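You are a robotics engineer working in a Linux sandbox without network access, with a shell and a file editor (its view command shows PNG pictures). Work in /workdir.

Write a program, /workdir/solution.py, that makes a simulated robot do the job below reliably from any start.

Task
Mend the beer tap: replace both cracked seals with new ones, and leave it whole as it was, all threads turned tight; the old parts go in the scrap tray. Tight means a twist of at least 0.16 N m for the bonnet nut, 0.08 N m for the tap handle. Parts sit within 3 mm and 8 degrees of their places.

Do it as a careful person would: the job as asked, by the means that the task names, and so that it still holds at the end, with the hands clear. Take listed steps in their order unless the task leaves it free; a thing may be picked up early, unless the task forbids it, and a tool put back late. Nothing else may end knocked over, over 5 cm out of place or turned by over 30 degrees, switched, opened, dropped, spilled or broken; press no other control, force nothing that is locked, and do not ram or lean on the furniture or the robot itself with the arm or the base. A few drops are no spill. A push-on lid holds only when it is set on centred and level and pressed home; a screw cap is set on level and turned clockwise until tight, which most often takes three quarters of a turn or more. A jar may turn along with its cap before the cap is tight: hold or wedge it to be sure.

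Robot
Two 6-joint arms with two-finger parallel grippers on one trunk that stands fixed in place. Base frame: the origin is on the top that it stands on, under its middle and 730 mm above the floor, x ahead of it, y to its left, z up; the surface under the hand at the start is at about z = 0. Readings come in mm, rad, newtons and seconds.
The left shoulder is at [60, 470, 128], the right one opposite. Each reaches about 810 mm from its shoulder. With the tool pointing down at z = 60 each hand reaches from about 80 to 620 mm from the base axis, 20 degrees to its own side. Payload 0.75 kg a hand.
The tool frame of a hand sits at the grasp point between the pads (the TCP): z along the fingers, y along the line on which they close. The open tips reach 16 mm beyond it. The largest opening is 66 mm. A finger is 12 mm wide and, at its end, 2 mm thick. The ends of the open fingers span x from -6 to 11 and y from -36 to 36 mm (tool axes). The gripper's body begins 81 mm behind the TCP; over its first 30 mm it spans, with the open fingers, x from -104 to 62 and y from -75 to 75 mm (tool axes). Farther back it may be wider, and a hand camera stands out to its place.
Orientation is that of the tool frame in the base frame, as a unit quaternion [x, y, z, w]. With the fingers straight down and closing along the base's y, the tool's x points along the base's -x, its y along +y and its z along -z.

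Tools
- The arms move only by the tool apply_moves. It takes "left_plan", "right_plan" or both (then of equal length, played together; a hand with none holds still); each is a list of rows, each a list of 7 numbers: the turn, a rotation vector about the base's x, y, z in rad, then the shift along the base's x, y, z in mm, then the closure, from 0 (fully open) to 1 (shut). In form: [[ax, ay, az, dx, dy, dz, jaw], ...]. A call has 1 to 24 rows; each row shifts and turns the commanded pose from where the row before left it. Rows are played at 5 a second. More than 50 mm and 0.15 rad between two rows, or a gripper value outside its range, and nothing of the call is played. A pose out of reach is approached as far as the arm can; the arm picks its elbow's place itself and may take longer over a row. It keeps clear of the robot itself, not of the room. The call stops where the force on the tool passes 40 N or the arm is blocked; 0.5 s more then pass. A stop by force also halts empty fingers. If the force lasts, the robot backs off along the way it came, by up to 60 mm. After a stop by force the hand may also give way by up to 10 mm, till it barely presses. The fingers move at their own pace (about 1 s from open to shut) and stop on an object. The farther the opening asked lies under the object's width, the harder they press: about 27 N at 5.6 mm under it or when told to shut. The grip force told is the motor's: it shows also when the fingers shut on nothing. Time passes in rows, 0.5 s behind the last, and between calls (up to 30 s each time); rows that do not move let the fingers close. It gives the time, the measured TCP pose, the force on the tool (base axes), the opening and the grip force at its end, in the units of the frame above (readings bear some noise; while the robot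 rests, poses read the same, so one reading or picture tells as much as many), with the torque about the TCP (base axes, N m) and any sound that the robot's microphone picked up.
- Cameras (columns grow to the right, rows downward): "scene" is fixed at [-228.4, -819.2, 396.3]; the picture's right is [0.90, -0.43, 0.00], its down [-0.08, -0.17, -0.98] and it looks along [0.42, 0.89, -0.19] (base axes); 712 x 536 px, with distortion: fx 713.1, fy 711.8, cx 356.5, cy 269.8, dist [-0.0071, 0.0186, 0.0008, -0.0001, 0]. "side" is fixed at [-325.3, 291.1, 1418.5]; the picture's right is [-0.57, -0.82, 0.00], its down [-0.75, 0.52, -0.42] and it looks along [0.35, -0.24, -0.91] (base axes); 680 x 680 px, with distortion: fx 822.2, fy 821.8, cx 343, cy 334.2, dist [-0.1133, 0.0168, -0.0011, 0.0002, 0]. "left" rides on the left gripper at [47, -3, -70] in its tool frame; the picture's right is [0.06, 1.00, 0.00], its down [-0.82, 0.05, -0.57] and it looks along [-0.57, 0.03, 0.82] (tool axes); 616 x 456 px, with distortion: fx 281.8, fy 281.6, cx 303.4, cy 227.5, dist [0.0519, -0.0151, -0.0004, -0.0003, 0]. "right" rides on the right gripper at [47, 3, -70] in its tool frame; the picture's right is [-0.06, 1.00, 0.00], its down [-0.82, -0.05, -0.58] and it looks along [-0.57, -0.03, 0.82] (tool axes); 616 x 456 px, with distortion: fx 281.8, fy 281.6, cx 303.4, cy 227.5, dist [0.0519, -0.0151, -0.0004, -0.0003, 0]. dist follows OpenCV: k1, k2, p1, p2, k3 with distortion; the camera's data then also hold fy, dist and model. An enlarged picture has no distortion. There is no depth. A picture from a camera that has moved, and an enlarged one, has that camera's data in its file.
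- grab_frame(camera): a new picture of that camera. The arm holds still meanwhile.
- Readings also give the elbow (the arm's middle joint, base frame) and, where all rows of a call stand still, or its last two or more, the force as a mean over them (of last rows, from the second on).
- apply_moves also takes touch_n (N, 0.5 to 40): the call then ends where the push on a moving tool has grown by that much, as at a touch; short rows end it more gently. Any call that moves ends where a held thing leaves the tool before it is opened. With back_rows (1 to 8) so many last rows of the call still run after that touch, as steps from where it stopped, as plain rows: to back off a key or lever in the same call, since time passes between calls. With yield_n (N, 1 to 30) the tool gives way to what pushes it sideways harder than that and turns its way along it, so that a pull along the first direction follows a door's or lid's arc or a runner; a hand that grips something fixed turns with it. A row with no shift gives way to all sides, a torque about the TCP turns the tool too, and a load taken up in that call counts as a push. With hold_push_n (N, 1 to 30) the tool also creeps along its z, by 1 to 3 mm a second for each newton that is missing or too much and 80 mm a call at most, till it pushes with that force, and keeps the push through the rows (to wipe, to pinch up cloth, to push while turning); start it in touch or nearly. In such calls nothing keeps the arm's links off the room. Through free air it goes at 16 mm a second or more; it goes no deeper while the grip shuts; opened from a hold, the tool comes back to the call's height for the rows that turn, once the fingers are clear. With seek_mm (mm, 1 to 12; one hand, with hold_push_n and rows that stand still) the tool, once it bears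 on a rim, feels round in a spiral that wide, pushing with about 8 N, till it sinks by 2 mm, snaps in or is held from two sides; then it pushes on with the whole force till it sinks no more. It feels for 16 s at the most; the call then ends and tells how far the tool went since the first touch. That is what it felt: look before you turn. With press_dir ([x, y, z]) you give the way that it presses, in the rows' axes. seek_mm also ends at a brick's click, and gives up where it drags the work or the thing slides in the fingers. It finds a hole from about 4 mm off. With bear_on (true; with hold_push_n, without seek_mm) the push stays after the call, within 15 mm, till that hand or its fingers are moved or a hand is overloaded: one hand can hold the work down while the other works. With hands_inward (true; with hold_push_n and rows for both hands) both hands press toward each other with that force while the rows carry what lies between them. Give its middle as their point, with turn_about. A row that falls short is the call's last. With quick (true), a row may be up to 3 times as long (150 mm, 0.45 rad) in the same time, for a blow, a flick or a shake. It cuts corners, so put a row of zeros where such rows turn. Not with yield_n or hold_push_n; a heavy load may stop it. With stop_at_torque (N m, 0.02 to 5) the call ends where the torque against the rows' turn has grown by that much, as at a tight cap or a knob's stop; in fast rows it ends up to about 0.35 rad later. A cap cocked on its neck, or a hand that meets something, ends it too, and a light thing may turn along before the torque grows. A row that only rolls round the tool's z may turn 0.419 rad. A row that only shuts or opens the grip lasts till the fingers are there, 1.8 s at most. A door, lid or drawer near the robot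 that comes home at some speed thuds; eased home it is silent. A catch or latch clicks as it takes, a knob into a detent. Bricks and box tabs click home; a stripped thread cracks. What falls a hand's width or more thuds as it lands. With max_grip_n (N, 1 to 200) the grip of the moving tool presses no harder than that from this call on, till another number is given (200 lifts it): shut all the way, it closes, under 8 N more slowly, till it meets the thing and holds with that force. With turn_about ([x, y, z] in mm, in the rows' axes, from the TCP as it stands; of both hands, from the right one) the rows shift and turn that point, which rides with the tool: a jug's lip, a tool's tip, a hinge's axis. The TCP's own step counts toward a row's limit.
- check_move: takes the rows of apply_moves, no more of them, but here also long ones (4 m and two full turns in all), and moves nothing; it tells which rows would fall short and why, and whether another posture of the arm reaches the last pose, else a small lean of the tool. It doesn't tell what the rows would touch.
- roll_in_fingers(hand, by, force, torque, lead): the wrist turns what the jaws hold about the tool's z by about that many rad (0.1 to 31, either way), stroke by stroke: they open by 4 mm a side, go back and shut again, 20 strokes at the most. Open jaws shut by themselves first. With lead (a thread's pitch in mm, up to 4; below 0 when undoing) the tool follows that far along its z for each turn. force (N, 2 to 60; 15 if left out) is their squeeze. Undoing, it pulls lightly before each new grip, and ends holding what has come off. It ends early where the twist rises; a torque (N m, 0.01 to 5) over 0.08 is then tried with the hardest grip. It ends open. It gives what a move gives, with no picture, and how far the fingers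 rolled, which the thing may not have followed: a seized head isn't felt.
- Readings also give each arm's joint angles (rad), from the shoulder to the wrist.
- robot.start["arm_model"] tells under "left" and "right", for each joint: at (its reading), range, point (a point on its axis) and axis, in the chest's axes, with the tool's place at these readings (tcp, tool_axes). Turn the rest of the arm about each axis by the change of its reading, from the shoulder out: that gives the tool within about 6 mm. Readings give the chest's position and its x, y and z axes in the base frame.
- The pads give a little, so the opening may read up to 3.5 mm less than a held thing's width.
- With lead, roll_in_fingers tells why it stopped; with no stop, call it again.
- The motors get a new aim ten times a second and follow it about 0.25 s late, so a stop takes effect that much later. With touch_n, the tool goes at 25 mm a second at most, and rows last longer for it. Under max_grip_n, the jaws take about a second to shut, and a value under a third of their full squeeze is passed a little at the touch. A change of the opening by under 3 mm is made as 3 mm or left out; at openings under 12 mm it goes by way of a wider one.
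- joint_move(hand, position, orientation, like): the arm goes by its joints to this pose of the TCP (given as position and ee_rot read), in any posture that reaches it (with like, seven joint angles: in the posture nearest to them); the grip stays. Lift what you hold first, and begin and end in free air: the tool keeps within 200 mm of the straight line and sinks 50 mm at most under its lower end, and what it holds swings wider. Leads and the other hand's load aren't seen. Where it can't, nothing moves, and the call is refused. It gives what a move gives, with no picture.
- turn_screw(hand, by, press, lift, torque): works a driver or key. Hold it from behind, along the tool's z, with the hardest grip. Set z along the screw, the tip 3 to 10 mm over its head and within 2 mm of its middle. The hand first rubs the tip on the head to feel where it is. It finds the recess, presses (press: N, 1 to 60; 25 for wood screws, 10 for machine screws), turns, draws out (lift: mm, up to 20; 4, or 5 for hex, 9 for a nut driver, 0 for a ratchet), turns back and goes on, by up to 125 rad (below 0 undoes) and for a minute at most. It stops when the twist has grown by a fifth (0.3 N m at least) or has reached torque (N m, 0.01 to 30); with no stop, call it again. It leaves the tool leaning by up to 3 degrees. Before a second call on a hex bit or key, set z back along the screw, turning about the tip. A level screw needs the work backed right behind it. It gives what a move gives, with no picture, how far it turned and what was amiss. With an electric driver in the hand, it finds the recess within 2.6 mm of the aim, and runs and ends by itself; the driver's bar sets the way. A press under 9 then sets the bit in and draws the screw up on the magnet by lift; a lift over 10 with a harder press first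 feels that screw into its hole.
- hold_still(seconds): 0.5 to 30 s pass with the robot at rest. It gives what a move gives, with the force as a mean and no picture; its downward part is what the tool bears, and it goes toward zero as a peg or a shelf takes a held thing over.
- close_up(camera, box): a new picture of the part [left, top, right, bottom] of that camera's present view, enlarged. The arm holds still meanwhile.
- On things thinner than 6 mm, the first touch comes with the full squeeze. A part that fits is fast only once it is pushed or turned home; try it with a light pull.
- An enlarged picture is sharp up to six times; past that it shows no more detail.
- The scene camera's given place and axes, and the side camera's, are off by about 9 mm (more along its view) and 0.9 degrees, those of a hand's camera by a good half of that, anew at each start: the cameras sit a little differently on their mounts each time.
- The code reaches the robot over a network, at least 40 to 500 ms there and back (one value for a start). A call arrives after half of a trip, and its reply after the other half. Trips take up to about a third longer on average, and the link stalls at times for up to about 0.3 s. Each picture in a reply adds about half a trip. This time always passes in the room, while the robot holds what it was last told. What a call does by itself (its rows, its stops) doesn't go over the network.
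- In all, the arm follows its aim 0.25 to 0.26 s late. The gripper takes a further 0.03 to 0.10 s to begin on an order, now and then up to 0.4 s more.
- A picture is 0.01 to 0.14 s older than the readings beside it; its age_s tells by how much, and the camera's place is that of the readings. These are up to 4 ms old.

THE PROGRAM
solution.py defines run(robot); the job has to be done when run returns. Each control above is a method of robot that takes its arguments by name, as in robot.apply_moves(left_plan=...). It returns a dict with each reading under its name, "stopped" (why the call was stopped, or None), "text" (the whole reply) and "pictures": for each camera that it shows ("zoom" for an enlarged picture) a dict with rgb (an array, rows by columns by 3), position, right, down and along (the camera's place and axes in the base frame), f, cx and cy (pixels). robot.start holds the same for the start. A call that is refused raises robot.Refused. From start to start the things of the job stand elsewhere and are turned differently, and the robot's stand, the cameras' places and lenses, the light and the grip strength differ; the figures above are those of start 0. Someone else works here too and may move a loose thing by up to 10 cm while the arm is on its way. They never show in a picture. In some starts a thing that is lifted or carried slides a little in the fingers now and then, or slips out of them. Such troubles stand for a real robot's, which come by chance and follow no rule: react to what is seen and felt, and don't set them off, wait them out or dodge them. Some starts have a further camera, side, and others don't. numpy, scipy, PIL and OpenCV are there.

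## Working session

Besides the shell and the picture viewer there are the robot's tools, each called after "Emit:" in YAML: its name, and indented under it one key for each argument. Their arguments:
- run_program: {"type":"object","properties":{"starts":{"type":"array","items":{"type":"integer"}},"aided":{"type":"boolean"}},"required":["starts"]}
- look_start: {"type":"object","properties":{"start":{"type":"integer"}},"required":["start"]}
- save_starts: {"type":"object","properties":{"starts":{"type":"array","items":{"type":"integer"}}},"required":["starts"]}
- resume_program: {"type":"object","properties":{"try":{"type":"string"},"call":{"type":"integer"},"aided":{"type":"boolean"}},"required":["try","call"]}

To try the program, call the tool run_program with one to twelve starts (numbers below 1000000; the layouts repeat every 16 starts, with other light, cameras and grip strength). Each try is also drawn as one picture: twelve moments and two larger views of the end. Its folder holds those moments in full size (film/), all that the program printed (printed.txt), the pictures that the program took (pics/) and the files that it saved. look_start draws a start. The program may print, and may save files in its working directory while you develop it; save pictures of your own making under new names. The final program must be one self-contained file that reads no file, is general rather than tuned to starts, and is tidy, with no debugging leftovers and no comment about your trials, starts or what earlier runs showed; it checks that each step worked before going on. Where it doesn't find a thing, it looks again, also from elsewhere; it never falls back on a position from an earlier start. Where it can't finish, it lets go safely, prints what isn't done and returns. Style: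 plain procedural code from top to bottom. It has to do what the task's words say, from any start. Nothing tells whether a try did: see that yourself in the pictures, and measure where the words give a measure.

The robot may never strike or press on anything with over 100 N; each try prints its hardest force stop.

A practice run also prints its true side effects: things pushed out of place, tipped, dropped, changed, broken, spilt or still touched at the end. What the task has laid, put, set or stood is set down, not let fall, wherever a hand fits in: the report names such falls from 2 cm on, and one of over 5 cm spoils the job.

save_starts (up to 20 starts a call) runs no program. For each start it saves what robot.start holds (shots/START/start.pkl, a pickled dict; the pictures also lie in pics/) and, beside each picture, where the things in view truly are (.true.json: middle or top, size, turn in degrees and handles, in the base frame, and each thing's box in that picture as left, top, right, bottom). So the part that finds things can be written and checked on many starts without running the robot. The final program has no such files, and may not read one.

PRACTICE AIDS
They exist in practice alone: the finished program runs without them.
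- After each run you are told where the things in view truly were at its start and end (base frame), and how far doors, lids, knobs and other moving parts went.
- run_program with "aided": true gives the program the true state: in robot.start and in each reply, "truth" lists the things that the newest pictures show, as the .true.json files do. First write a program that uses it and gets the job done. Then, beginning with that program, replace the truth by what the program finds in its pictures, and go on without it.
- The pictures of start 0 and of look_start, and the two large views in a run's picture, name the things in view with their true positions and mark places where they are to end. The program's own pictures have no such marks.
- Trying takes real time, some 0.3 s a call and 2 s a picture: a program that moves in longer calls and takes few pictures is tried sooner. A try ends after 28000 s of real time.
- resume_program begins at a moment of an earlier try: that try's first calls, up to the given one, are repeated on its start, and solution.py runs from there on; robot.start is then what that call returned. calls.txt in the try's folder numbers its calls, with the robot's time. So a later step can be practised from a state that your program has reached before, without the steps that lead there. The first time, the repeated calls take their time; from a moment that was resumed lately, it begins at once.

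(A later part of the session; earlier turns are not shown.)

```bash
cd /workdir; cat vis.py models1.py models0.py t_he.py dev.py
```

```text
import numpy as np, cv2
from scipy.spatial.transform import Rotation

# ---------------------------------------------------------------- geometry
X, Y, Z = np.eye(3)


def rot(v):
    return Rotation.from_rotvec(v).as_matrix()


def rotvec(R):
    return Rotation.from_matrix(R).as_rotvec()


def frame(p=(0, 0, 0), R=np.eye(3)):
    T = np.eye(4)
    T[:3, :3], T[:3, 3] = R, p
    return T


def inv(T):
    return frame(-T[:3, :3].T @ T[:3, 3], T[:3, :3].T)


def carry(T, points):
    return np.asarray(points, float) @ T[:3, :3].T + T[:3, 3]


def unit(v):
    v = np.asarray(v, float)
    return v / (np.linalg.norm(v, axis=-1, keepdims=True) + 1e-12)


def pixels(pic, points):
    """Picture coordinates of points given in the camera's frame."""
    points = np.asarray(points, float)
    return pic["f"] * points[..., :2] / np.maximum(points[..., 2:], 1.0) + [pic["cx"], pic["cy"]]


def camera_pose(pic):
    u, _, vt = np.linalg.svd(np.column_stack([pic["right"], pic["down"], pic["along"]]))
    return frame(pic["position"], u @ vt)


# ---------------------------------------------------------------- edges
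ANY, GREY, DARK, RED = range(4)


def line(a, b, out, kind, n):
    """Edge samples as rows: point, tangent, direction away from the thing, kind."""
    a, b = np.array(a, float), np.array(b, float)
    t = (np.arange(n)[:, None] + 0.5) / n
    return np.hstack([a + t * (b - a), np.tile([*unit(b - a), *out, kind], (n, 1))])


def circle(centre, radius, kind, n, sign=1):
    a = (np.arange(n) + 0.5) * 2 * np.pi / n
    radial = np.column_stack([np.cos(a), np.sin(a), 0 * a])
    return np.column_stack([centre + radius * radial, np.cross(Z, radial), sign * radial, np.full(n, kind)])


def lathe_edges(profile, eye):
    """Rims and outlines of a turned part. Profile rows: radius, height, kind of rim, kind of outline."""
    rows = []
    for i, (r, z, rim, outline) in enumerate(profile):
        if rim is not None:
            rows.append(circle(z * Z, r, rim, int(12 + 2.5 * r), 1 if i == 0 or r >= profile[i - 1][0] or z > profile[i - 1][1] else -1))
        if outline is not None:
            r2, z2 = profile[i + 1][:2]
            slope = (r2 - r) / (z2 - z)
            spread = np.arccos(np.clip((r + slope * (eye[2] - z)) / np.hypot(eye[0], eye[1]), -1, 1))
            for a in np.arctan2(eye[1], eye[0]) + np.array([-spread, spread]):
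                radial = np.array([np.cos(a), np.sin(a), 0])
                rows.append(line(r * radial + z * Z, r2 * radial + z2 * Z, radial, outline, int(2 + abs(z2 - z) / 3)))
    return np.vstack(rows)


def in_lathe(profile, points):
    """Which points lie inside a turned part whose profile is a closed polygon."""
    r, z = np.hypot(points[..., 0], points[..., 1]), points[..., 2]
    inside = np.zeros(r.shape, bool)
    for a, b in zip(profile, profile[1:] + profile[:1]):
        if a[1] != b[1]:
            inside ^= ((a[1] > z) != (b[1] > z)) & (r < a[0] + (z - a[1]) * (b[0] - a[0]) / (b[1] - a[1]))
    return inside


def sight_lines(points, eye):
    steps = np.concatenate([np.arange(1.0, 20), np.arange(20, 250, 3.0)])
    return points[:, None] + steps[:, None] * unit(eye - points)[:, None]


def channels(pic):
    """Brightness, warmth and redness of a picture."""
    if "channels" not in pic:
        r, g, b = cv2.split(cv2.GaussianBlur(pic["rgb"].astype(np.float32), (0, 0), 0.8))
        pic["channels"] = cv2.merge([(r + g + b) / 280, 2 * (r - b) / (r + b + 30), 2 * (r - g) / (r + g + 30)])
    return pic["channels"]


def response(gradient, kind):
    """How much a change of the channels, going outward, looks like an edge of each kind."""
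    size = np.linalg.norm(gradient, axis=-1)
    return np.choose(kind.astype(int), [size, gradient[..., 1], gradient[..., 0], -gradient[..., 2]])


def place_edges(pic, T, edges):
    """Pixels and outward normals of edge samples, for a thing at T in the camera's frame."""
    uv = pixels(pic, carry(T, edges[:, :3]))
    along = unit(pixels(pic, carry(T, edges[:, :3] + 0.2 * edges[:, 3:6])) - uv)
    normal = along[:, ::-1] * [1, -1]
    outward = pixels(pic, carry(T, edges[:, :3] + 0.2 * edges[:, 6:9])) - uv
    return uv, normal * np.where(np.sum(normal * outward, 1) < 0, -1, 1)[:, None]


def in_view(pic, uv, margin=4):
    h, w = pic["rgb"].shape[:2]
    ok = (uv[..., 0] > margin) & (uv[..., 0] < w - margin) & (uv[..., 1] > margin) & (uv[..., 1] < h - margin)
    if "hidden" in pic:
        ok &= pic["hidden"][np.clip(uv[..., 1], 0, h - 1).astype(int), np.clip(uv[..., 0], 0, w - 1).astype(int)] == 0
    return ok


def search_edges(pic, uv, normal, kind, reach):
    """Offset along its normal to the likeliest edge near each sample, and that edge's strength."""
    s = np.arange(-np.ceil(2 * reach) - 2, np.ceil(2 * reach) + 3)
    profile = 0
    for side in (-1.5, 0, 1.5):
        at = (uv + side * normal[:, ::-1] * [1, -1])[:, None] + s[:, None] * normal[:, None]
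        profile = profile + cv2.remap(channels(pic), at.astype(np.float32), None, cv2.INTER_LINEAR, borderMode=cv2.BORDER_REPLICATE) / 3
    e = response(profile[:, 2:] - profile[:, :-2], kind[:, None])
    left, mid, right = e[:, :-2], e[:, 1:-1], e[:, 2:]
    s = s[2:-2]
    merit = np.where((mid > left) & (mid >= right), np.sqrt(np.clip(mid, 0, 0.5)), 0) * np.exp(-0.5 * (s / reach) ** 2)
    rows, best = np.arange(len(uv)), merit.argmax(1)
    left, mid, right = left[rows, best], mid[rows, best], right[rows, best]
    offset = s[best] + np.clip(0.5 * (left - right) / np.minimum(left - 2 * mid + right, -1e-6), -0.5, 0.5)
    return offset, np.where(merit.max(1) > 0, mid, 0)


def fit_edges(pic, T, model, spread, pivot=(0, 0, 0), reaches=(8, 5, 3, 2, 1.5), start=None):
    """Refine T, the pose of a thing in the camera's frame, till the model's edges lie on the picture's.

    spread is how far T may be off: turns about pivot (rad), then shifts (mm), in the thing's axes.
    Returns the pose, the share of the edges that were found, and their number.
    """
    pivot, weight = np.asarray(pivot, float), 1 / np.asarray(spread, float)
    prior, T = T, T if start is None else start
    for reach in reaches:
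        edges = model(inv(T)[:3, 3])
        uv, normal = place_edges(pic, T, edges)
        seen = in_view(pic, uv) & (carry(T, edges[:, :3])[:, 2] > 20)
        if seen.sum() < 12:
            return prior, 0.0, 0
        edges, uv, normal = edges[seen], uv[seen], normal[seen]
        offset, strength = search_edges(pic, uv, normal, edges[:, 9], reach)
        target = uv + offset[:, None] * normal
        trust = np.clip((strength - 0.03) / 0.12, 0, 1)
        for _ in range(4):
            cam = carry(T, edges[:, :3])
            error = np.sum((target - pixels(pic, cam)) * normal, 1)
            pull = pic["f"] / cam[:, 2:] * np.column_stack([normal, -np.sum(normal * cam[:, :2], 1) / cam[:, 2]]) @ T[:3, :3]
            J = np.hstack([np.cross(edges[:, :3] - pivot, pull), pull])
            w = trust / (1 + (error / (0.4 * reach + 0.2)) ** 2) ** 2 / (0.5 * reach + 1.5) ** 2
            D = inv(prior) @ T
            off = np.r_[rotvec(D[:3, :3]), carry(D, pivot) - pivot]
            step = np.linalg.solve(J.T @ (w[:, None] * J) + np.diag(weight ** 2), J.T @ (w * error) - weight ** 2 * off)
            T = T @ frame(pivot + step[3:] - rot(step[:3]) @ pivot, rot(step[:3]))
    found = (np.abs(error) < 1.5) & (strength > 0.06)
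    pic["debug"] = (edges, uv, normal, offset, strength, found, seen)
    return T, found.mean(), int(found.sum())


def slide_edges(pic, T, model, reach):
    """Shift T across the view, by up to reach pixels, to where the model's edges match best."""
    edges = model(inv(T)[:3, 3])
    uv, normal = place_edges(pic, T, edges)
    seen = in_view(pic, uv, -reach / 2)
    edges, uv, normal = edges[seen], uv[seen], normal[seen]
    step = max(1.5, reach / 20)
    grid = np.stack(np.meshgrid(*[np.arange(-reach, reach + 0.1, step)] * 2), -1).reshape(-1, 2)
    score = edge_scores(pic, uv + grid[:, None], normal, edges[:, 9], step) - 0.03 * np.sum(grid ** 2, 1) / reach ** 2
    centre = carry(T, edges[:, :3]).mean(0)
    return frame([*(grid[score.argmax()] * centre[2] / pic["f"]), 0]) @ T


def edge_scores(pic, uv, normal, kind, width):
    """How well each set of edge samples (first axis) lies on edges of the picture, from 0 to 1."""
    soft = cv2.GaussianBlur(channels(pic), (0, 0), 0.6 * width)
    ahead, behind = (cv2.remap(soft, (uv + s * width * normal).astype(np.float32), None, cv2.INTER_LINEAR, borderMode=cv2.BORDER_REPLICATE) for s in (1, -1))
    return np.mean(np.clip(response(ahead - behind, kind) / 0.25, -0.3, 1) * in_view(pic, uv, 0), -1)
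from vis import *
from models0 import draw,sheet
N=None
P=dict(px0=-35.5,px1=85.2,py=59.8,pz=6.2,sx0=-22,sx1=71.8,sy=46.9,sz=7.7,sr=3.8,bx0=55.9,bx1=63.1,by=29.1,bz=83.3,
  nr=18.88,nb=84.1,nc=118.5,ntz=123.5,nt=13.84,nh=5.62, hf=10.45,hb=140.7,hfz=152.1,hr0=9.83,hr=14.3,hz=202.4,hr2=14.2,hz2=204.8,hr3=13.6,hz3=207.8,
  zb=54,r1=19.75,xa=37,r2=12.4,x2=20,x3=14,r3=14.9,x4=-25.8,x5=-34,r5=8.9)
def nut(p): return [(p['nr'],p['nb'],ANY,ANY),(p['nr'],p['nc'],ANY,N),(p['nt'],p['ntz'],ANY,N),(p['nh'],p['ntz'],ANY,N),(p['nh'],p['nb'],N,N)]
def handle(p): return [(0,p['hb'],N,N),(p['hf'],p['hb'],ANY,ANY),(p['hf'],p['hfz'],N,N),(p['hr0'],p['hfz']+.01,N,DARK),(p['hr'],p['hz'],N,DARK),(p['hr2'],p['hz2'],N,DARK),(p['hr3'],p['hz3'],N,N),(10,210,N,N),(0,210,N,N)]
def body(p): return [(0,-55,N,N),(p['r1'],-55,N,N),(p['r1'],-53,N,ANY),(p['r1'],-p['xa'],N,N),(p['r2'],-p['xa'],N,ANY),(p['r2'],-p['x2'],N,N),(p['r3'],-p['x3'],N,ANY),(p['r3'],-p['x4'],N,ANY),(p['r5'],-p['x5'],N,N),(0,-p['x5'],N,N)]
def base_edges(p):
    x0,x1,y,z=p['px0'],p['px1'],p['py'],p['pz']
    E=[line((x0,-y,z),(x1,-y,z),-Y,GREY,30),line((x0,y,z),(x1,y,z),Y,GREY,30),line((x0,-y,z),(x0,y,z),-X,GREY,30),line((x1,-y,z),(x1,y,z),X,GREY,30)]
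    for x in (p['sx0'],p['sx1']):
        for s in (-1,1): E.append(circle(np.array([x,s*p['sy'],p['sz']]),p['sr'],ANY,12))
    x0,x1,y,z=p['bx0'],p['bx1'],p['by'],p['bz']
    E+=[line((x1,-y+2,z),(x1,y-2,z),X,ANY,24),line((x0,-y+2,z),(x0,y-2,z),-X,ANY,24)]
    for s in (-1,1): E.append(line((x0+1,s*y,z),(x1-1,s*y,z),s*Y,ANY,4))
    return np.vstack(E)
def in_base(p,Q):
    x,y,z=np.moveaxis(Q,-1,0)
    return ((x>p['bx0']+.5)&(x<p['bx1']-.5)&(abs(y)<p['by'])&(z<p['bz']-.5))|((x>-66)&(x<-38)&(abs(y)<9)&(z<66)&(z>15))
def moved(T,E): return np.hstack([carry(T,E[:,:3]),E[:,3:6]@T[:3,:3].T,E[:,6:9]@T[:3,:3].T,E[:,9:]])
I4=np.eye(4)
def stack(p,stage):
    S=[(body(p),frame([0,0,p['zb']],rot(-np.pi/2*Y)))]
    if stage in('handle','nut'): S+=[(nut(p),I4),([(0,55,N,N),(12.5,55,N,N),(12.5,90,N,N),(4,90,N,N),(4,148,N,N),(0,148,N,N)],I4)]
    if stage=='handle': S.append((handle(p),I4))
    return S
def tap_all(p,stage,eye):
    return np.vstack([base_edges(p)]+[moved(T,lathe_edges(s,carry(inv(T),eye))) for s,T in stack(p,stage) if any(r[2] is not N or r[3] is not N for r in s)])
def tap_visible(p,stage,eye,E):
    Q=sight_lines(E[:,:3]+0.3*E[:,6:9],eye); hid=in_base(p,Q)
    for s,T in stack(p,stage): hid|=in_lathe(s,carry(inv(T),Q))
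    return ~hid.any(1)
def tap_model(p,stage):
    def f(eye):
        E=tap_all(p,stage,eye); return E[tap_visible(p,stage,eye,E)]
    return f
def bundle(views,p,free,allf,visf,reach,prior=None):
    """views: dicts with pic,T,stage. one association + 3 GN steps"""
    A=[]
    for v in views:
        eye=inv(v['T'])[:3,3]; E=allf(p,v,eye); uv,n=place_edges(v['pic'],v['T'],E)
        ok=visf(p,v,eye,E)&in_view(v['pic'],uv); idx=np.flatnonzero(ok)
        off,st=search_edges(v['pic'],uv[ok],n[ok],E[ok,9],reach)
        A.append((idx,uv[ok]+off[:,None]*n[ok],n[ok],np.clip((st-.03)/.12,0,1),len(E),st,eye))
    nf=len(free); H=np.zeros((nf,nf)); g=np.zeros(nf); keep=[]; errs=[]
    for v,(idx,tg,n,tr,cnt,st,eye) in zip(views,A):
        def res(p,T):
            E=allf(p,v,eye)
            if len(E)!=cnt: return None
            return np.sum((tg-pixels(dict(v['pic'],f=v['pic'].setdefault('f0',v['pic']['f'])*(1+p.get(v.get('kk'),0)/100)),carry(T,E[idx,:3])))*n,1)
        r=res(p,v['T']); w=tr/(1+(r/(.4*reach+.2))**2)**2
        def dp(k):
            for e in(1e-3,-1e-3):
                q=res({**p,k:p[k]+e},v['T'])
                if q is not None: return (r-q)/e
        Jp=np.array([dp(k) for k in free]).T
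        E=allf(p,v,eye)[idx]; cam=carry(v['T'],E[:,:3])
        pull=v['pic']["f"]/cam[:,2:]*np.column_stack([n,-np.sum(n*cam[:,:2],1)/cam[:,2]])@v['T'][:3,:3]
        Jt=np.hstack([np.cross(E[:,:3],pull),pull])
        Htt=np.linalg.inv(Jt.T@(w[:,None]*Jt)+np.diag([1e2]*3+[1e-2]*3)); Htp=Jt.T@(w[:,None]*Jp); gt=Jt.T@(w*r)
        H+=Jp.T@(w[:,None]*Jp)-Htp.T@Htt@Htp; g+=Jp.T@(w*r)-Htp.T@Htt@gt; keep.append((Htt,Htp,gt))
        v['pic']['debug']=(E,pixels(v['pic'],cam),n,r,st,(abs(r)<1.5)&(st>.06),None); v['q']=np.mean((abs(r)<1.5)&(st>.06)); v['idx']=idx; v['res']=r; v['st']=st
    d=np.linalg.solve(H+np.eye(nf)*(prior or .5),g)
    for v,(Htt,Htp,gt) in zip(views,keep):
        s=Htt@(gt-Htp@d); v['T']=v['T']@frame(s[3:],rot(s[:3]))
    for k,x in zip(free,d): p[k]+=x
    for v in views: v['pic']['f']=v['pic']['f0']*(1+p.get(v.get('kk'),0)/100)
    return np.mean([v['q'] for v in views])
from vis import *
N=None
P=dict(px0=-36,px1=84,py=60,pz=8,sx0=-24,sx1=72,sy=48,sz=10,sr=4,bx0=56,bx1=64,by=30,bz=86,
  nr=19,nc=118.5,nt=14,nh=5.7, hf=10.25,hfz=152,hr0=10.2,hr=14.5,hz=203, so=12.5,sc=11.8,si=8.3,
  fr=11.5,fz=103,ft=9.8,cr=7.2,cz=112,st=2.9,stz=146.7,kr=13.5,kb=6.2,kz=92)
def nut(p): return [(p['nr'],0,ANY,ANY),(p['nr'],p['nc']-83,ANY,N),(p['nt'],40,ANY,N),(p['nh'],40,ANY,N),(p['nh'],0,N,N)]
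def handle(p): return [(0,0,N,N),(p['hf'],0,N,ANY),(p['hf'],p['hfz']-140,N,N),(p['hr0'],p['hfz']-139.99,N,DARK),(p['hr'],p['hz']-140,N,N),(14.3,66,N,N),(13.2,68.3,N,N),(11,69.7,N,N),(0,70,N,N)]
def seal(p,k): return [(p['so'],0.6,k,k),(p['so'],9.4,k,N),(p['sc'],10,N,N),(p['si']+.5,10,N,N),(p['si'],9.4,k,N),(p['si'],0.6,k,N)]
def lever(p): return [(0,-27,N,N),(3,-27,N,N),(3,0,N,N),(9,0,N,N),(p['fr'],3,N,N),(p['fr'],p['fz']-98+2,ANY,N),(p['ft'],10,ANY,N),(p['cr'],10,N,N),(p['cr'],p['cz']-98,N,N),(4,20,N,ANY),(4,p['stz']-98,ANY,N),(p['st'],50,ANY,N),(0,50,N,N)]
def neck(p): return [(0,55,N,N),(p['kr'],55,N,N),(p['kr'],72,N,ANY),(p['kr'],88,ANY,N),(7.2,88,N,N),(7.2,p['kz'],N,N),(p['kb'],p['kz'],ANY,N),(p['kb'],80,N,N),(0,80,N,N)]
def up(pr,dz): return [(r,z+dz,a,b) for r,z,a,b in pr]
def base_edges(p):
    x0,x1,y,z=p['px0'],p['px1'],p['py'],p['pz']
    E=[line((x0,-y,z),(x1,-y,z),-Y,GREY,30),line((x0,y,z),(x1,y,z),Y,GREY,30),line((x0,-y,z),(x0,y,z),-X,GREY,30),line((x1,-y,z),(x1,y,z),X,GREY,30)]
    for x in (p['sx0'],p['sx1']):
        for s in (-1,1): E.append(circle(np.array([x,s*p['sy'],p['sz']]),p['sr'],ANY,12))
    x0,x1,y,z=p['bx0'],p['bx1'],p['by'],p['bz']
    E+=[line((x1,-y+2,z),(x1,y-2,z),X,ANY,24),line((x0,-y+2,z),(x0,y-2,z),-X,ANY,24)]
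    for s in (-1,1): E.append(line((x0+1,s*y,z),(x1-1,s*y,z),s*Y,ANY,4))
    return np.vstack(E)
def in_base(p,Q):
    x,y,z=np.moveaxis(Q,-1,0)
    return ((x>p['bx0']+.5)&(x<p['bx1']-.5)&(abs(y)<p['by'])&(z<p['bz']-.5))|((x>-42)&(x<60)&(np.hypot(y,z-56)<np.where(x>36,22,17)))|((x>-62)&(x<-40)&(abs(y)<9)&(z<66)&(z>15))
def stack(p,stage):
    S=[neck(p)]
    if stage in('handle','nut'): S=[up(nut(p),83),[(0,120,N,N)]+up(lever(p),98)[-4:],[(0,55,N,N),(13.5,55,N,N),(13.5,90,N,N),(0,90,N,N)]]
    if stage=='handle': S.append(up(handle(p),140))
    if stage in('lower','lever','upper'): S.append(up(seal(p,ANY),88))
    if stage in('lever','upper'): S.append(up(lever(p),98))
    if stage=='upper': S.append(up(seal(p,ANY),108))
    return S
def tap_all(p,stage,eye):
    return np.vstack([base_edges(p)]+[lathe_edges(s,eye) for s in stack(p,stage) if any(r[2] is not N or r[3] is not N for r in s)])
def tap_visible(p,stage,eye,E):
    Q=sight_lines(E[:,:3]+0.3*E[:,6:9],eye); hid=in_base(p,Q)
    for s in stack(p,stage): hid|=in_lathe(s,Q)
    return ~hid.any(1)
def tap_model(p,stage):
    def f(eye):
        E=tap_all(p,stage,eye); return E[tap_visible(p,stage,eye,E)]
    return f
def draw(pic,scale=1):
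    im=cv2.resize(pic['rgb'],None,fx=scale,fy=scale,interpolation=cv2.INTER_CUBIC)
    edges,uv,n,off,st,found,seen=pic['debug']
    for p,f in zip(uv,found): cv2.circle(im,tuple(((p+.5)*scale*16-8).astype(int)),int(14*scale**.5),(0,255,0) if f else (255,0,255),-1,cv2.LINE_AA,4)
    return im
def sheet(ims,out,cols=3):
    h,w=ims[0].shape[:2]; ims=[cv2.resize(i,(w,h)) for i in ims]+[np.zeros((h,w,3),np.uint8)]*(-len(ims)%cols)
    cv2.imwrite(out,np.vstack([np.hstack(ims[i:i+cols]) for i in range(0,len(ims),cols)])[...,::-1])
from models1 import *
import dev,pickle
np.set_printoptions(precision=2,suppress=True,linewidth=160)
f,Ms=pickle.load(open('tmp/F.pkl','rb'))
def fingers(g):
    E=[]
    for s in(-1,1):
        A,B,O,U,Lw=(np.array([[7.4,-.07,16.05],[-1.96,-.04,15.8],[7.86,1.66,16],[13.8,14.9,-14],[-12.82,2.96,-14]])+Y*g/2)*[1,s,1]
        E+=[line(A+.1*(B-A),B+.1*(A-B),Z,DARK,16),line(O+.04*(U-O),U,X,DARK,30),line(B+.04*(Lw-B),Lw,-s*Y,DARK,30)]
    return np.vstack(E)
if __name__=='__main__':
  R={}
  for s in (1,16,12,10,14,25):
    L=dev.load(f'runs/016_start{s}')
    for n,k,r in L:
        if n in('apply_moves','start'): last=r
        h=k.get('camera')
        if n=='close_up' and k['box'] in([110,90,510,386],[0,0,616,456]) and (s,h) in Ms:
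            pic=r['pictures']['zoom']; g=last[h+'_finger_gap']; read=frame(last[h+'_position'],Rotation.from_quat(last[h+'_ee_rot']).as_matrix())
            M0=inv(read)@camera_pose(pic); m=lambda eye:fingers(g)
            T=slide_edges(pic,inv(M0),m,60*pic['f']/440)
            T,q,n=fit_edges(pic,inv(M0),m,[.008]*3+[5]*3,pivot=M0[:3,3],start=T,reaches=(25,16,10,6,4,2,1.5,1.5))
            D=inv(T)@inv(Ms[s,h]); R.setdefault((k['box'][0],round(g,-1)),[]).append([*np.degrees(rotvec(D[:3,:3])),*carry(D,[0,0,10])-[0,0,10],q])
  for k,v in R.items(): v=np.array(v); print(k,len(v),'mean',v.mean(0),'max',abs(v).max(0)[:6],v[:,6].min())
"""Development helpers (not part of the final program)."""
import numpy as np, pickle, time
from scipy.spatial.transform import Rotation as Ro
np.set_printoptions(precision=2,suppress=True,linewidth=160)
def rot(v): return Ro.from_rotvec(v).as_matrix()
def vec(R): return Ro.from_matrix(R).as_rotvec()
def down(yaw): return rot([0,0,yaw])@np.diag([-1.,1,-1])
class Rec:
    """wraps robot, logs all calls into log.pkl"""
    def __init__(s,robot):
        s.robot=robot; s.start=robot.start; s.Refused=robot.Refused; s.log=[('start',{},robot.start)]
    def __getattr__(s,name):
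        f=getattr(s.robot,name)
        def g(**k):
            r=f(**k); s.log.append((name,k,r)); return r
        return g
    def save(s):
        import cv2
        out=[]
        for n,k,r in s.log:
            r=dict(r); r['pictures']={c:{**p,'rgb':cv2.imencode('.png',p['rgb'])[1]} for c,p in r.get('pictures',{}).items()}
            out.append((n,k,r))
        pickle.dump(out,open('log.pkl','wb'))
def load(d):
    import cv2
    L=pickle.load(open(d+'/log.pkl','rb'))
    for n,k,r in L:
        for c,p in r.get('pictures',{}).items(): p['rgb']=cv2.imdecode(p['rgb'],1)
    return L
class Bot:
    def __init__(s,robot):
        s.robot=robot; s.r=robot.start; s.jaw={'left':0.,'right':0.}; s.v=True
    def pose(s,h): return np.array(s.r[h+'_position']),Ro.from_quat(s.r[h+'_ee_rot']).as_matrix()
    def show(s,h,tag=''):
        r=s.r
        if s.v: print(tag,r['t'],r[h+'_position'],np.degrees(vec(s.pose(h)[1]@down(0).T)),'F',r[h+'_wrist_force'],r[h+'_moment'],'gap',r[h+'_finger_gap'],r[h+'_finger_force'],r['stopped'],r.get('sound',''))
    def rows(s,h,rows,**k):
        s.r=s.robot.apply_moves(**{h+'_plan':[[float(x) for x in q] for q in rows]},**k); return s.r
    def step(s,h,dp,w=(0,0,0),jaw=None,speed=35,rest=0,**k):
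        if jaw is not None: s.jaw[h]=jaw
        n=max(1,int(np.ceil(max(np.linalg.norm(dp)/speed,np.linalg.norm(w)/0.14))))
        rows=[[*(np.array(w)/n),*(np.array(dp)/n),s.jaw[h]]]*n+[[0]*6+[s.jaw[h]]]*rest
        for i in range(0,len(rows),24):
            r=s.rows(h,rows[i:i+24],**k)
            if r['stopped']: break
        s.show(h,'step'); return r
    def go(s,h,p,R,jaw=None,**k):
        q,Q=s.pose(h); return s.step(h,np.array(p)-q,vec(R@Q.T),jaw,**k)
    def zoom(s,cam,box): return s.robot.close_up(camera=cam,box=[int(round(b)) for b in box])['pictures']['zoom']
    def grab(s,cam): return s.robot.grab_frame(camera=cam)['pictures'][cam]
def proj(c,p):
    d=np.array(p,float)-c['position']; z=d@c['along']
    return np.stack([c['cx']+c['f']*(d@c['right'])/z, c['cy']+c['f']*(d@c['down'])/z],-1)
def truth(robot,names=('tap handle','tap lever','bonnet nut','cracked seal')):
    for n,k,r in robot.log[::-1]:
        if 'truth' in r:
            print('   ',[(t['name'],t['centre'],t['yaw'],t['tilt']) for t in r['truth'] if any(x in t['name'] for x in names) and 'centre' in t]); return
def txt(r): print('   TXT',[l for l in r['text'].split('\n') if not l.startswith(('t:','left_','chest','right_','right joints','left joints'))])
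# ---- kinematics (j: waist, shoulder, elbow, roll, pitch, roll) all with right-arm sign convention
L1=np.hypot(300,60); A1=np.arctan2(60,300); L2=300.; L3=199.7
def ik(h,p,R):
    w=np.array(p)-L3*R[:,2]-[60,470 if h=='left' else -470,128]
    q1=np.arctan2(w[1],w[0]); r=np.hypot(w[0],w[1]); d=np.hypot(r,w[2])
    e=np.arccos(np.clip((d*d-L1*L1-L2*L2)/(2*L1*L2),-1,1))
    q2=np.arctan2(r,w[2])-np.arctan2(L2*np.sin(e),L1+L2*np.cos(e))
    F=rot([0,0,q1])@rot([0,q2+e,0]); M=F.T@R
    q5=np.arccos(M[2,2]); q4=np.arctan2(M[1,2],M[0,2]); q6=np.arctan2(M[2,1],-M[2,0])
    return np.array([q1,q2,e,q4,q5,q6])
def fk(h,q):
    F=rot([0,0,q[0]])@rot([0,q[1],0]); G=F@rot([0,q[2],0]); R=G@rot([0,0,q[3]])@rot([0,q[4],0])@rot([0,0,q[5]])
    return np.array([60,470 if h=='left' else -470,128])+L1*F[:,2]+L2*G[:,2]+L3*R[:,2],R
class Bot2(Bot):
    """tracks the commanded pose"""
    def __init__(s,robot,cmd=None):
        super().__init__(robot); s.cmd={h:s.pose(h) for h in ('left','right')}
        if cmd: s.cmd.update(cmd)
    def rows(s,h,rows,**k):
        for i in range(0,len(rows),24):
            r=super().rows(h,rows[i:i+24],**k); p,R=s.cmd[h]
            for q in rows[i:i+24]: p=p+q[3:6]; R=rot(q[:3])@R
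            s.cmd[h]=s.pose(h) if r['stopped'] else (p,R)
            if r['stopped']: break
        return r
    def to(s,h,p,R,jaw=None,**k):
        q,Q=s.cmd[h]; return s.step(h,np.array(p)-q,vec(R@Q.T),jaw,**k)
    def roll(s,h,a,jaw,dz=0):
        ax=-s.cmd[h][1][:,2]; n=int(np.ceil(abs(a)/0.4))
        return [[*(ax*a/n),0,0,dz/n,jaw]]*n
    def dump(s): pickle.dump((s.cmd,s.jaw),open('cmd.pkl','wb'))
    def restore(s,d): s.cmd,s.jaw=pickle.load(open(f'/workdir/runs/{d}/cmd.pkl','rb'))
def stay(jaw,n=1): return [[0]*6+[jaw]]*n
def cmd_at(B,d,prev,ncalls):
    """commanded pose after the first ncalls of run d (resumed from run prev)"""
    B.restore(prev)
    for n,k,r in load('/workdir/runs/'+d)[1:1+ncalls]:
        if n!='apply_moves': continue
        for h in ('left','right'):
            if h+'_plan' in k:
                p,R=B.cmd[h]
                for q in k[h+'_plan']: p=p+q[3:6]; R=rot(q[:3])@R; B.jaw[h]=q[6]
                B.cmd[h]=(np.array(r[h+'_position']),Ro.from_quat(r[h+'_ee_rot']).as_matrix()) if r['stopped'] else (p,R)
```

View /workdir/start0/pics/000_side.png

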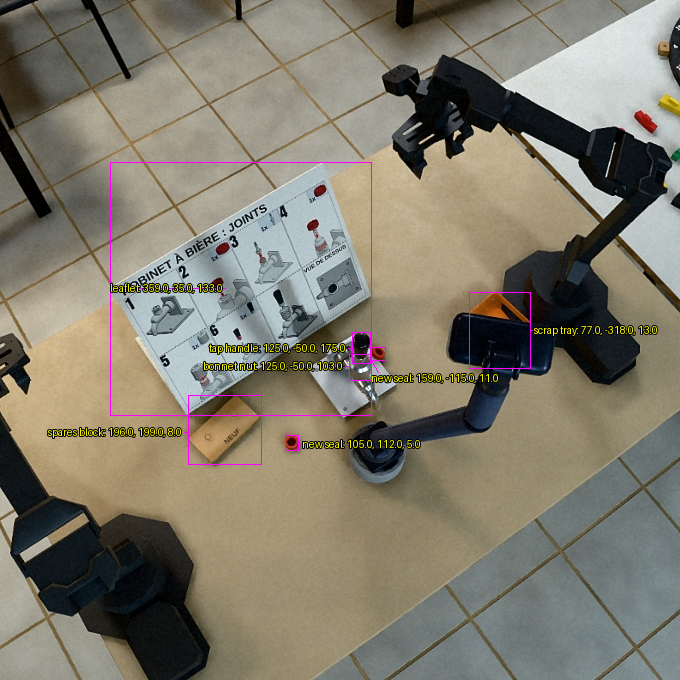

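```bash
cd /workdir; cat lay.py mont.py dq.py; python lay.py 0 1 2 3 4 5 6 7 8 9 10 11 12 13 14 15; ls runs
```

```text
import json,glob,sys,pickle
def things(s):
    T={}
    for f in sorted(glob.glob(f'shots/{s}/pics/*.true.json')):
        for t in json.load(open(f))['things']:
            if 'centre' in t: T[(t['name'],tuple(t['centre']))]=t
    return list(T.values())
if __name__=='__main__':
  for s in map(int,sys.argv[1:]):
    T=things(s); st=pickle.load(open(f'shots/{s}/start.pkl','rb'))
    g=lambda n:[(int(t['centre'][0]),int(t['centre'][1]),int(t['yaw']))+((t['tilt'],int(t['centre'][2])) if n=='new seal' and t['centre'][2]!=5 else ()) for t in T if t['name']==n]
    print(s,'tap',g('tap handle'),'seal',[(x[:2]+x[3:]) for x in g('new seal')],'tray',g('scrap tray'),'blk',g('spares block'),'leaf',g('leaflet'),'side' in st['pictures'])
import sys
from PIL import Image, ImageDraw
def mont(files,out,cols=3,size=640):
    ims=[Image.open(f).convert('RGB') for f in files]
    h=max(int(im.height*size/im.width) for im in ims)
    rows=(len(ims)+cols-1)//cols
    W=Image.new('RGB',(cols*size,rows*h))
    for i,im in enumerate(ims):
        im=im.resize((size,int(im.height*size/im.width)),Image.LANCZOS)
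        ImageDraw.Draw(im).text((4,4),'/'.join(files[i].split('/')[-3::2]),fill=(255,255,0))
        W.paste(im,((i%cols)*size,(i//cols)*h))
    W.save(out)
if __name__=='__main__':
    mont(sys.argv[4:],sys.argv[1],int(sys.argv[2]),int(sys.argv[3]))
from dev import *
import sys
np.set_printoptions(precision=1)
L=load(sys.argv[1]); h=sys.argv[2]; a,b=map(int,sys.argv[3:5]); q0=None; p=None
for i,(n,k,r) in enumerate(L):
    if n=='joint_move' and k['hand']==h: p=np.array(k['position']); R=Ro.from_quat(k['orientation']).as_matrix()
    if n=='apply_moves' and p is not None:
        for q in k.get(h+'_plan',[]): p=p+q[3:6]; R=rot(q[:3])@R
        qc=ik(h,p,R); q=ik(h,np.array(r[h+'_position']),Ro.from_quat(r[h+'_ee_rot']).as_matrix()); j=np.array(r[h+'_joint angles'])[[0,1,3,4,5,6]]
        if a<=i<b and q0 is not None: print(i,len(k.get(h+'_plan',[])),'dc',(qc-qc0)[:5]*1e3,'dq',(q-q0)[:5]*1e3,'dj',((j-j0)[:5]*1e3).round().astype(int),'e',(qc-q)[:5]*1e3,r[h+'_position'])
        q0=q;qc0=qc;j0=j
0 tap [(125, -50, -90)] seal [(105, 112), (159, -115, 31, 11)] tray [(77, -318, -82)] blk [(196, 199, -78)] leaf [(359, 35, -88)] True
1 tap [(125, 0, -90)] seal [(215, 105), (203, -21, 0, 13)] tray [(190, -241, -59)] blk [(201, 243, -68)] leaf [(411, 43, -89)] True
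2 tap [(175, -50, -90)] seal [(190, -140), (192, 269)] tray [(149, -290, -84)] blk [] leaf [(439, -93, -94)] True
3 tap [(175, 0, -90)] seal [(317, 185), (81, 6)] tray [(175, -274, -107)] blk [(215, 199, -106)] leaf [(469, 99, -90)] True
4 tap [(175, -50, -90)] seal [(279, 222), (255, 141)] tray [(128, -266, -89)] blk [(174, 163, -92)] leaf [(409, -106, -88)] True
5 tap [(225, 0, -90)] seal [(271, 113), (297, 213)] tray [(134, -193, -110)] blk [(157, 235, -96)] leaf [(479, 95, -97)] True
6 tap [(275, -50, -90)] seal [(304, 284), (174, 6)] tray [(292, -284, -63)] blk [(190, 137, -55)] leaf [(535, -81, -76)] True
7 tap [(125, 0, -90)] seal [(97, 110), (259, 279)] tray [(151, -184, -102)] blk [(99, 244, -83)] leaf [(358, -17, -84)] True
8 tap [(125, 0, -90)] seal [(192, 105), (110, 286, 36, 11)] tray [(284, -213, -95)] blk [(89, 218, -84)] leaf [(351, 96, -97)] True
9 tap [(175, -50, -90)] seal [(261, 200), (258, -23, 0, 13)] tray [(217, -260, -80)] blk [(120, 61, -115)] leaf [(426, -15, -84)] True
10 tap [(275, 50, -90)] seal [(354, 111, 36, 11), (145, 49)] tray [(275, -165, -58)] blk [(238, 242, -58)] leaf [(542, 112, -93)] True
11 tap [(175, 50, -90)] seal [(213, 148), (285, 82)] tray [(136, -222, -96)] blk [(108, 143, -126)] leaf [(418, 44, -90)] True
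12 tap [(175, 50, -90)] seal [(159, 337), (111, 164)] tray [(187, -197, -84)] blk [(237, 268, -106)] leaf [(421, 92, -97)] True
13 tap [(275, 50, -90)] seal [(186, 164), (345, 120, 23, 9)] tray [(302, -168, -119)] blk [(333, 279, -77)] leaf [(543, 39, -80)] True
14 tap [(175, -50, -90)] seal [(255, 259), (227, 92)] tray [(193, -288, -109)] blk [] leaf [(399, -127, -88)] True
15 tap [(175, 50, -90)] seal [(218, 147), (136, 98, 39, 11)] tray [] blk [(247, 243, -81)] leaf [(452, 132, -82)] True
002_start1
003_start14
004_start14
005_start14
006_start14
007_start14
008_start14
009_start14
010_start14
011_start14
012_start14
013_start14
014_start14
016_start1
016_start10
016_start12
016_start14
016_start16
016_start21
016_start25
016_start3
017_start14
018_start14
018_start22
018_start33
```

```bash
cd /workdir; for d in 010 011 012 013 014; do echo $d; ls runs/${d}_start14/pics | grep png | tr '\n' ' '; echo; done; cat runs/014_start14/calls.txt | tail -30
```

```text
010
035_zoom.png 039_zoom.png 044_zoom.png 054_zoom.png 058_zoom.png 062_zoom.png 063_zoom.png 072_zoom.png 083_zoom.png 094_zoom.png 100_zoom.png 
011
102_zoom.png 104_zoom.png 108_zoom.png 122_zoom.png 126_zoom.png 128_zoom.png 130_zoom.png 132_zoom.png 
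012
134_zoom.png 140_zoom.png 141_zoom.png 143_zoom.png 150_zoom.png 157_zoom.png 159_zoom.png 161_zoom.png 162_zoom.png 
013
163_zoom.png 169_zoom.png 170_zoom.png 179_zoom.png 182_zoom.png 184_zoom.png 190_zoom.png 193_zoom.png 194_zoom.png 202_zoom.png 204_zoom.png 
014
191_zoom.png 194_zoom.png 196_zoom.png 197_zoom.png 206_zoom.png 
139 224.4 s apply_moves
140 225.4 s apply_moves
141 226.5 s apply_moves
142 227.5 s apply_moves
143 228.5 s apply_moves
144 228.6 s close_up
145 230.5 s apply_moves
146 231.6 s apply_moves
147 231.7 s close_up
148 231.9 s close_up
149 232.9 s apply_moves
150 234.4 s apply_moves
151 235.6 s apply_moves
152 236.6 s apply_moves
153 237.6 s apply_moves
154 237.8 s close_up
155 238.9 s apply_moves
156 239.0 s close_up
157 241.9 s apply_moves
158 242.0 s close_up
159 242.2 s close_up
160 243.3 s apply_moves
161 244.3 s apply_moves
162 245.3 s apply_moves
163 246.4 s apply_moves
164 247.4 s apply_moves
165 248.4 s apply_moves
166 249.4 s apply_moves
167 250.4 s apply_moves
168 250.6 s close_up
```

```bash
cd /workdir; python mont.py tmp/m.png 4 480 runs/011_start14/pics/{102,108,126,132}_zoom.png runs/012_start14/pics/{134,141,150,159}_zoom.png runs/013_start14/pics/{163,170,184,193}_zoom.png runs/014_start14/pics/{191,194,197,206}_zoom.png
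```

```text
(no output)
```

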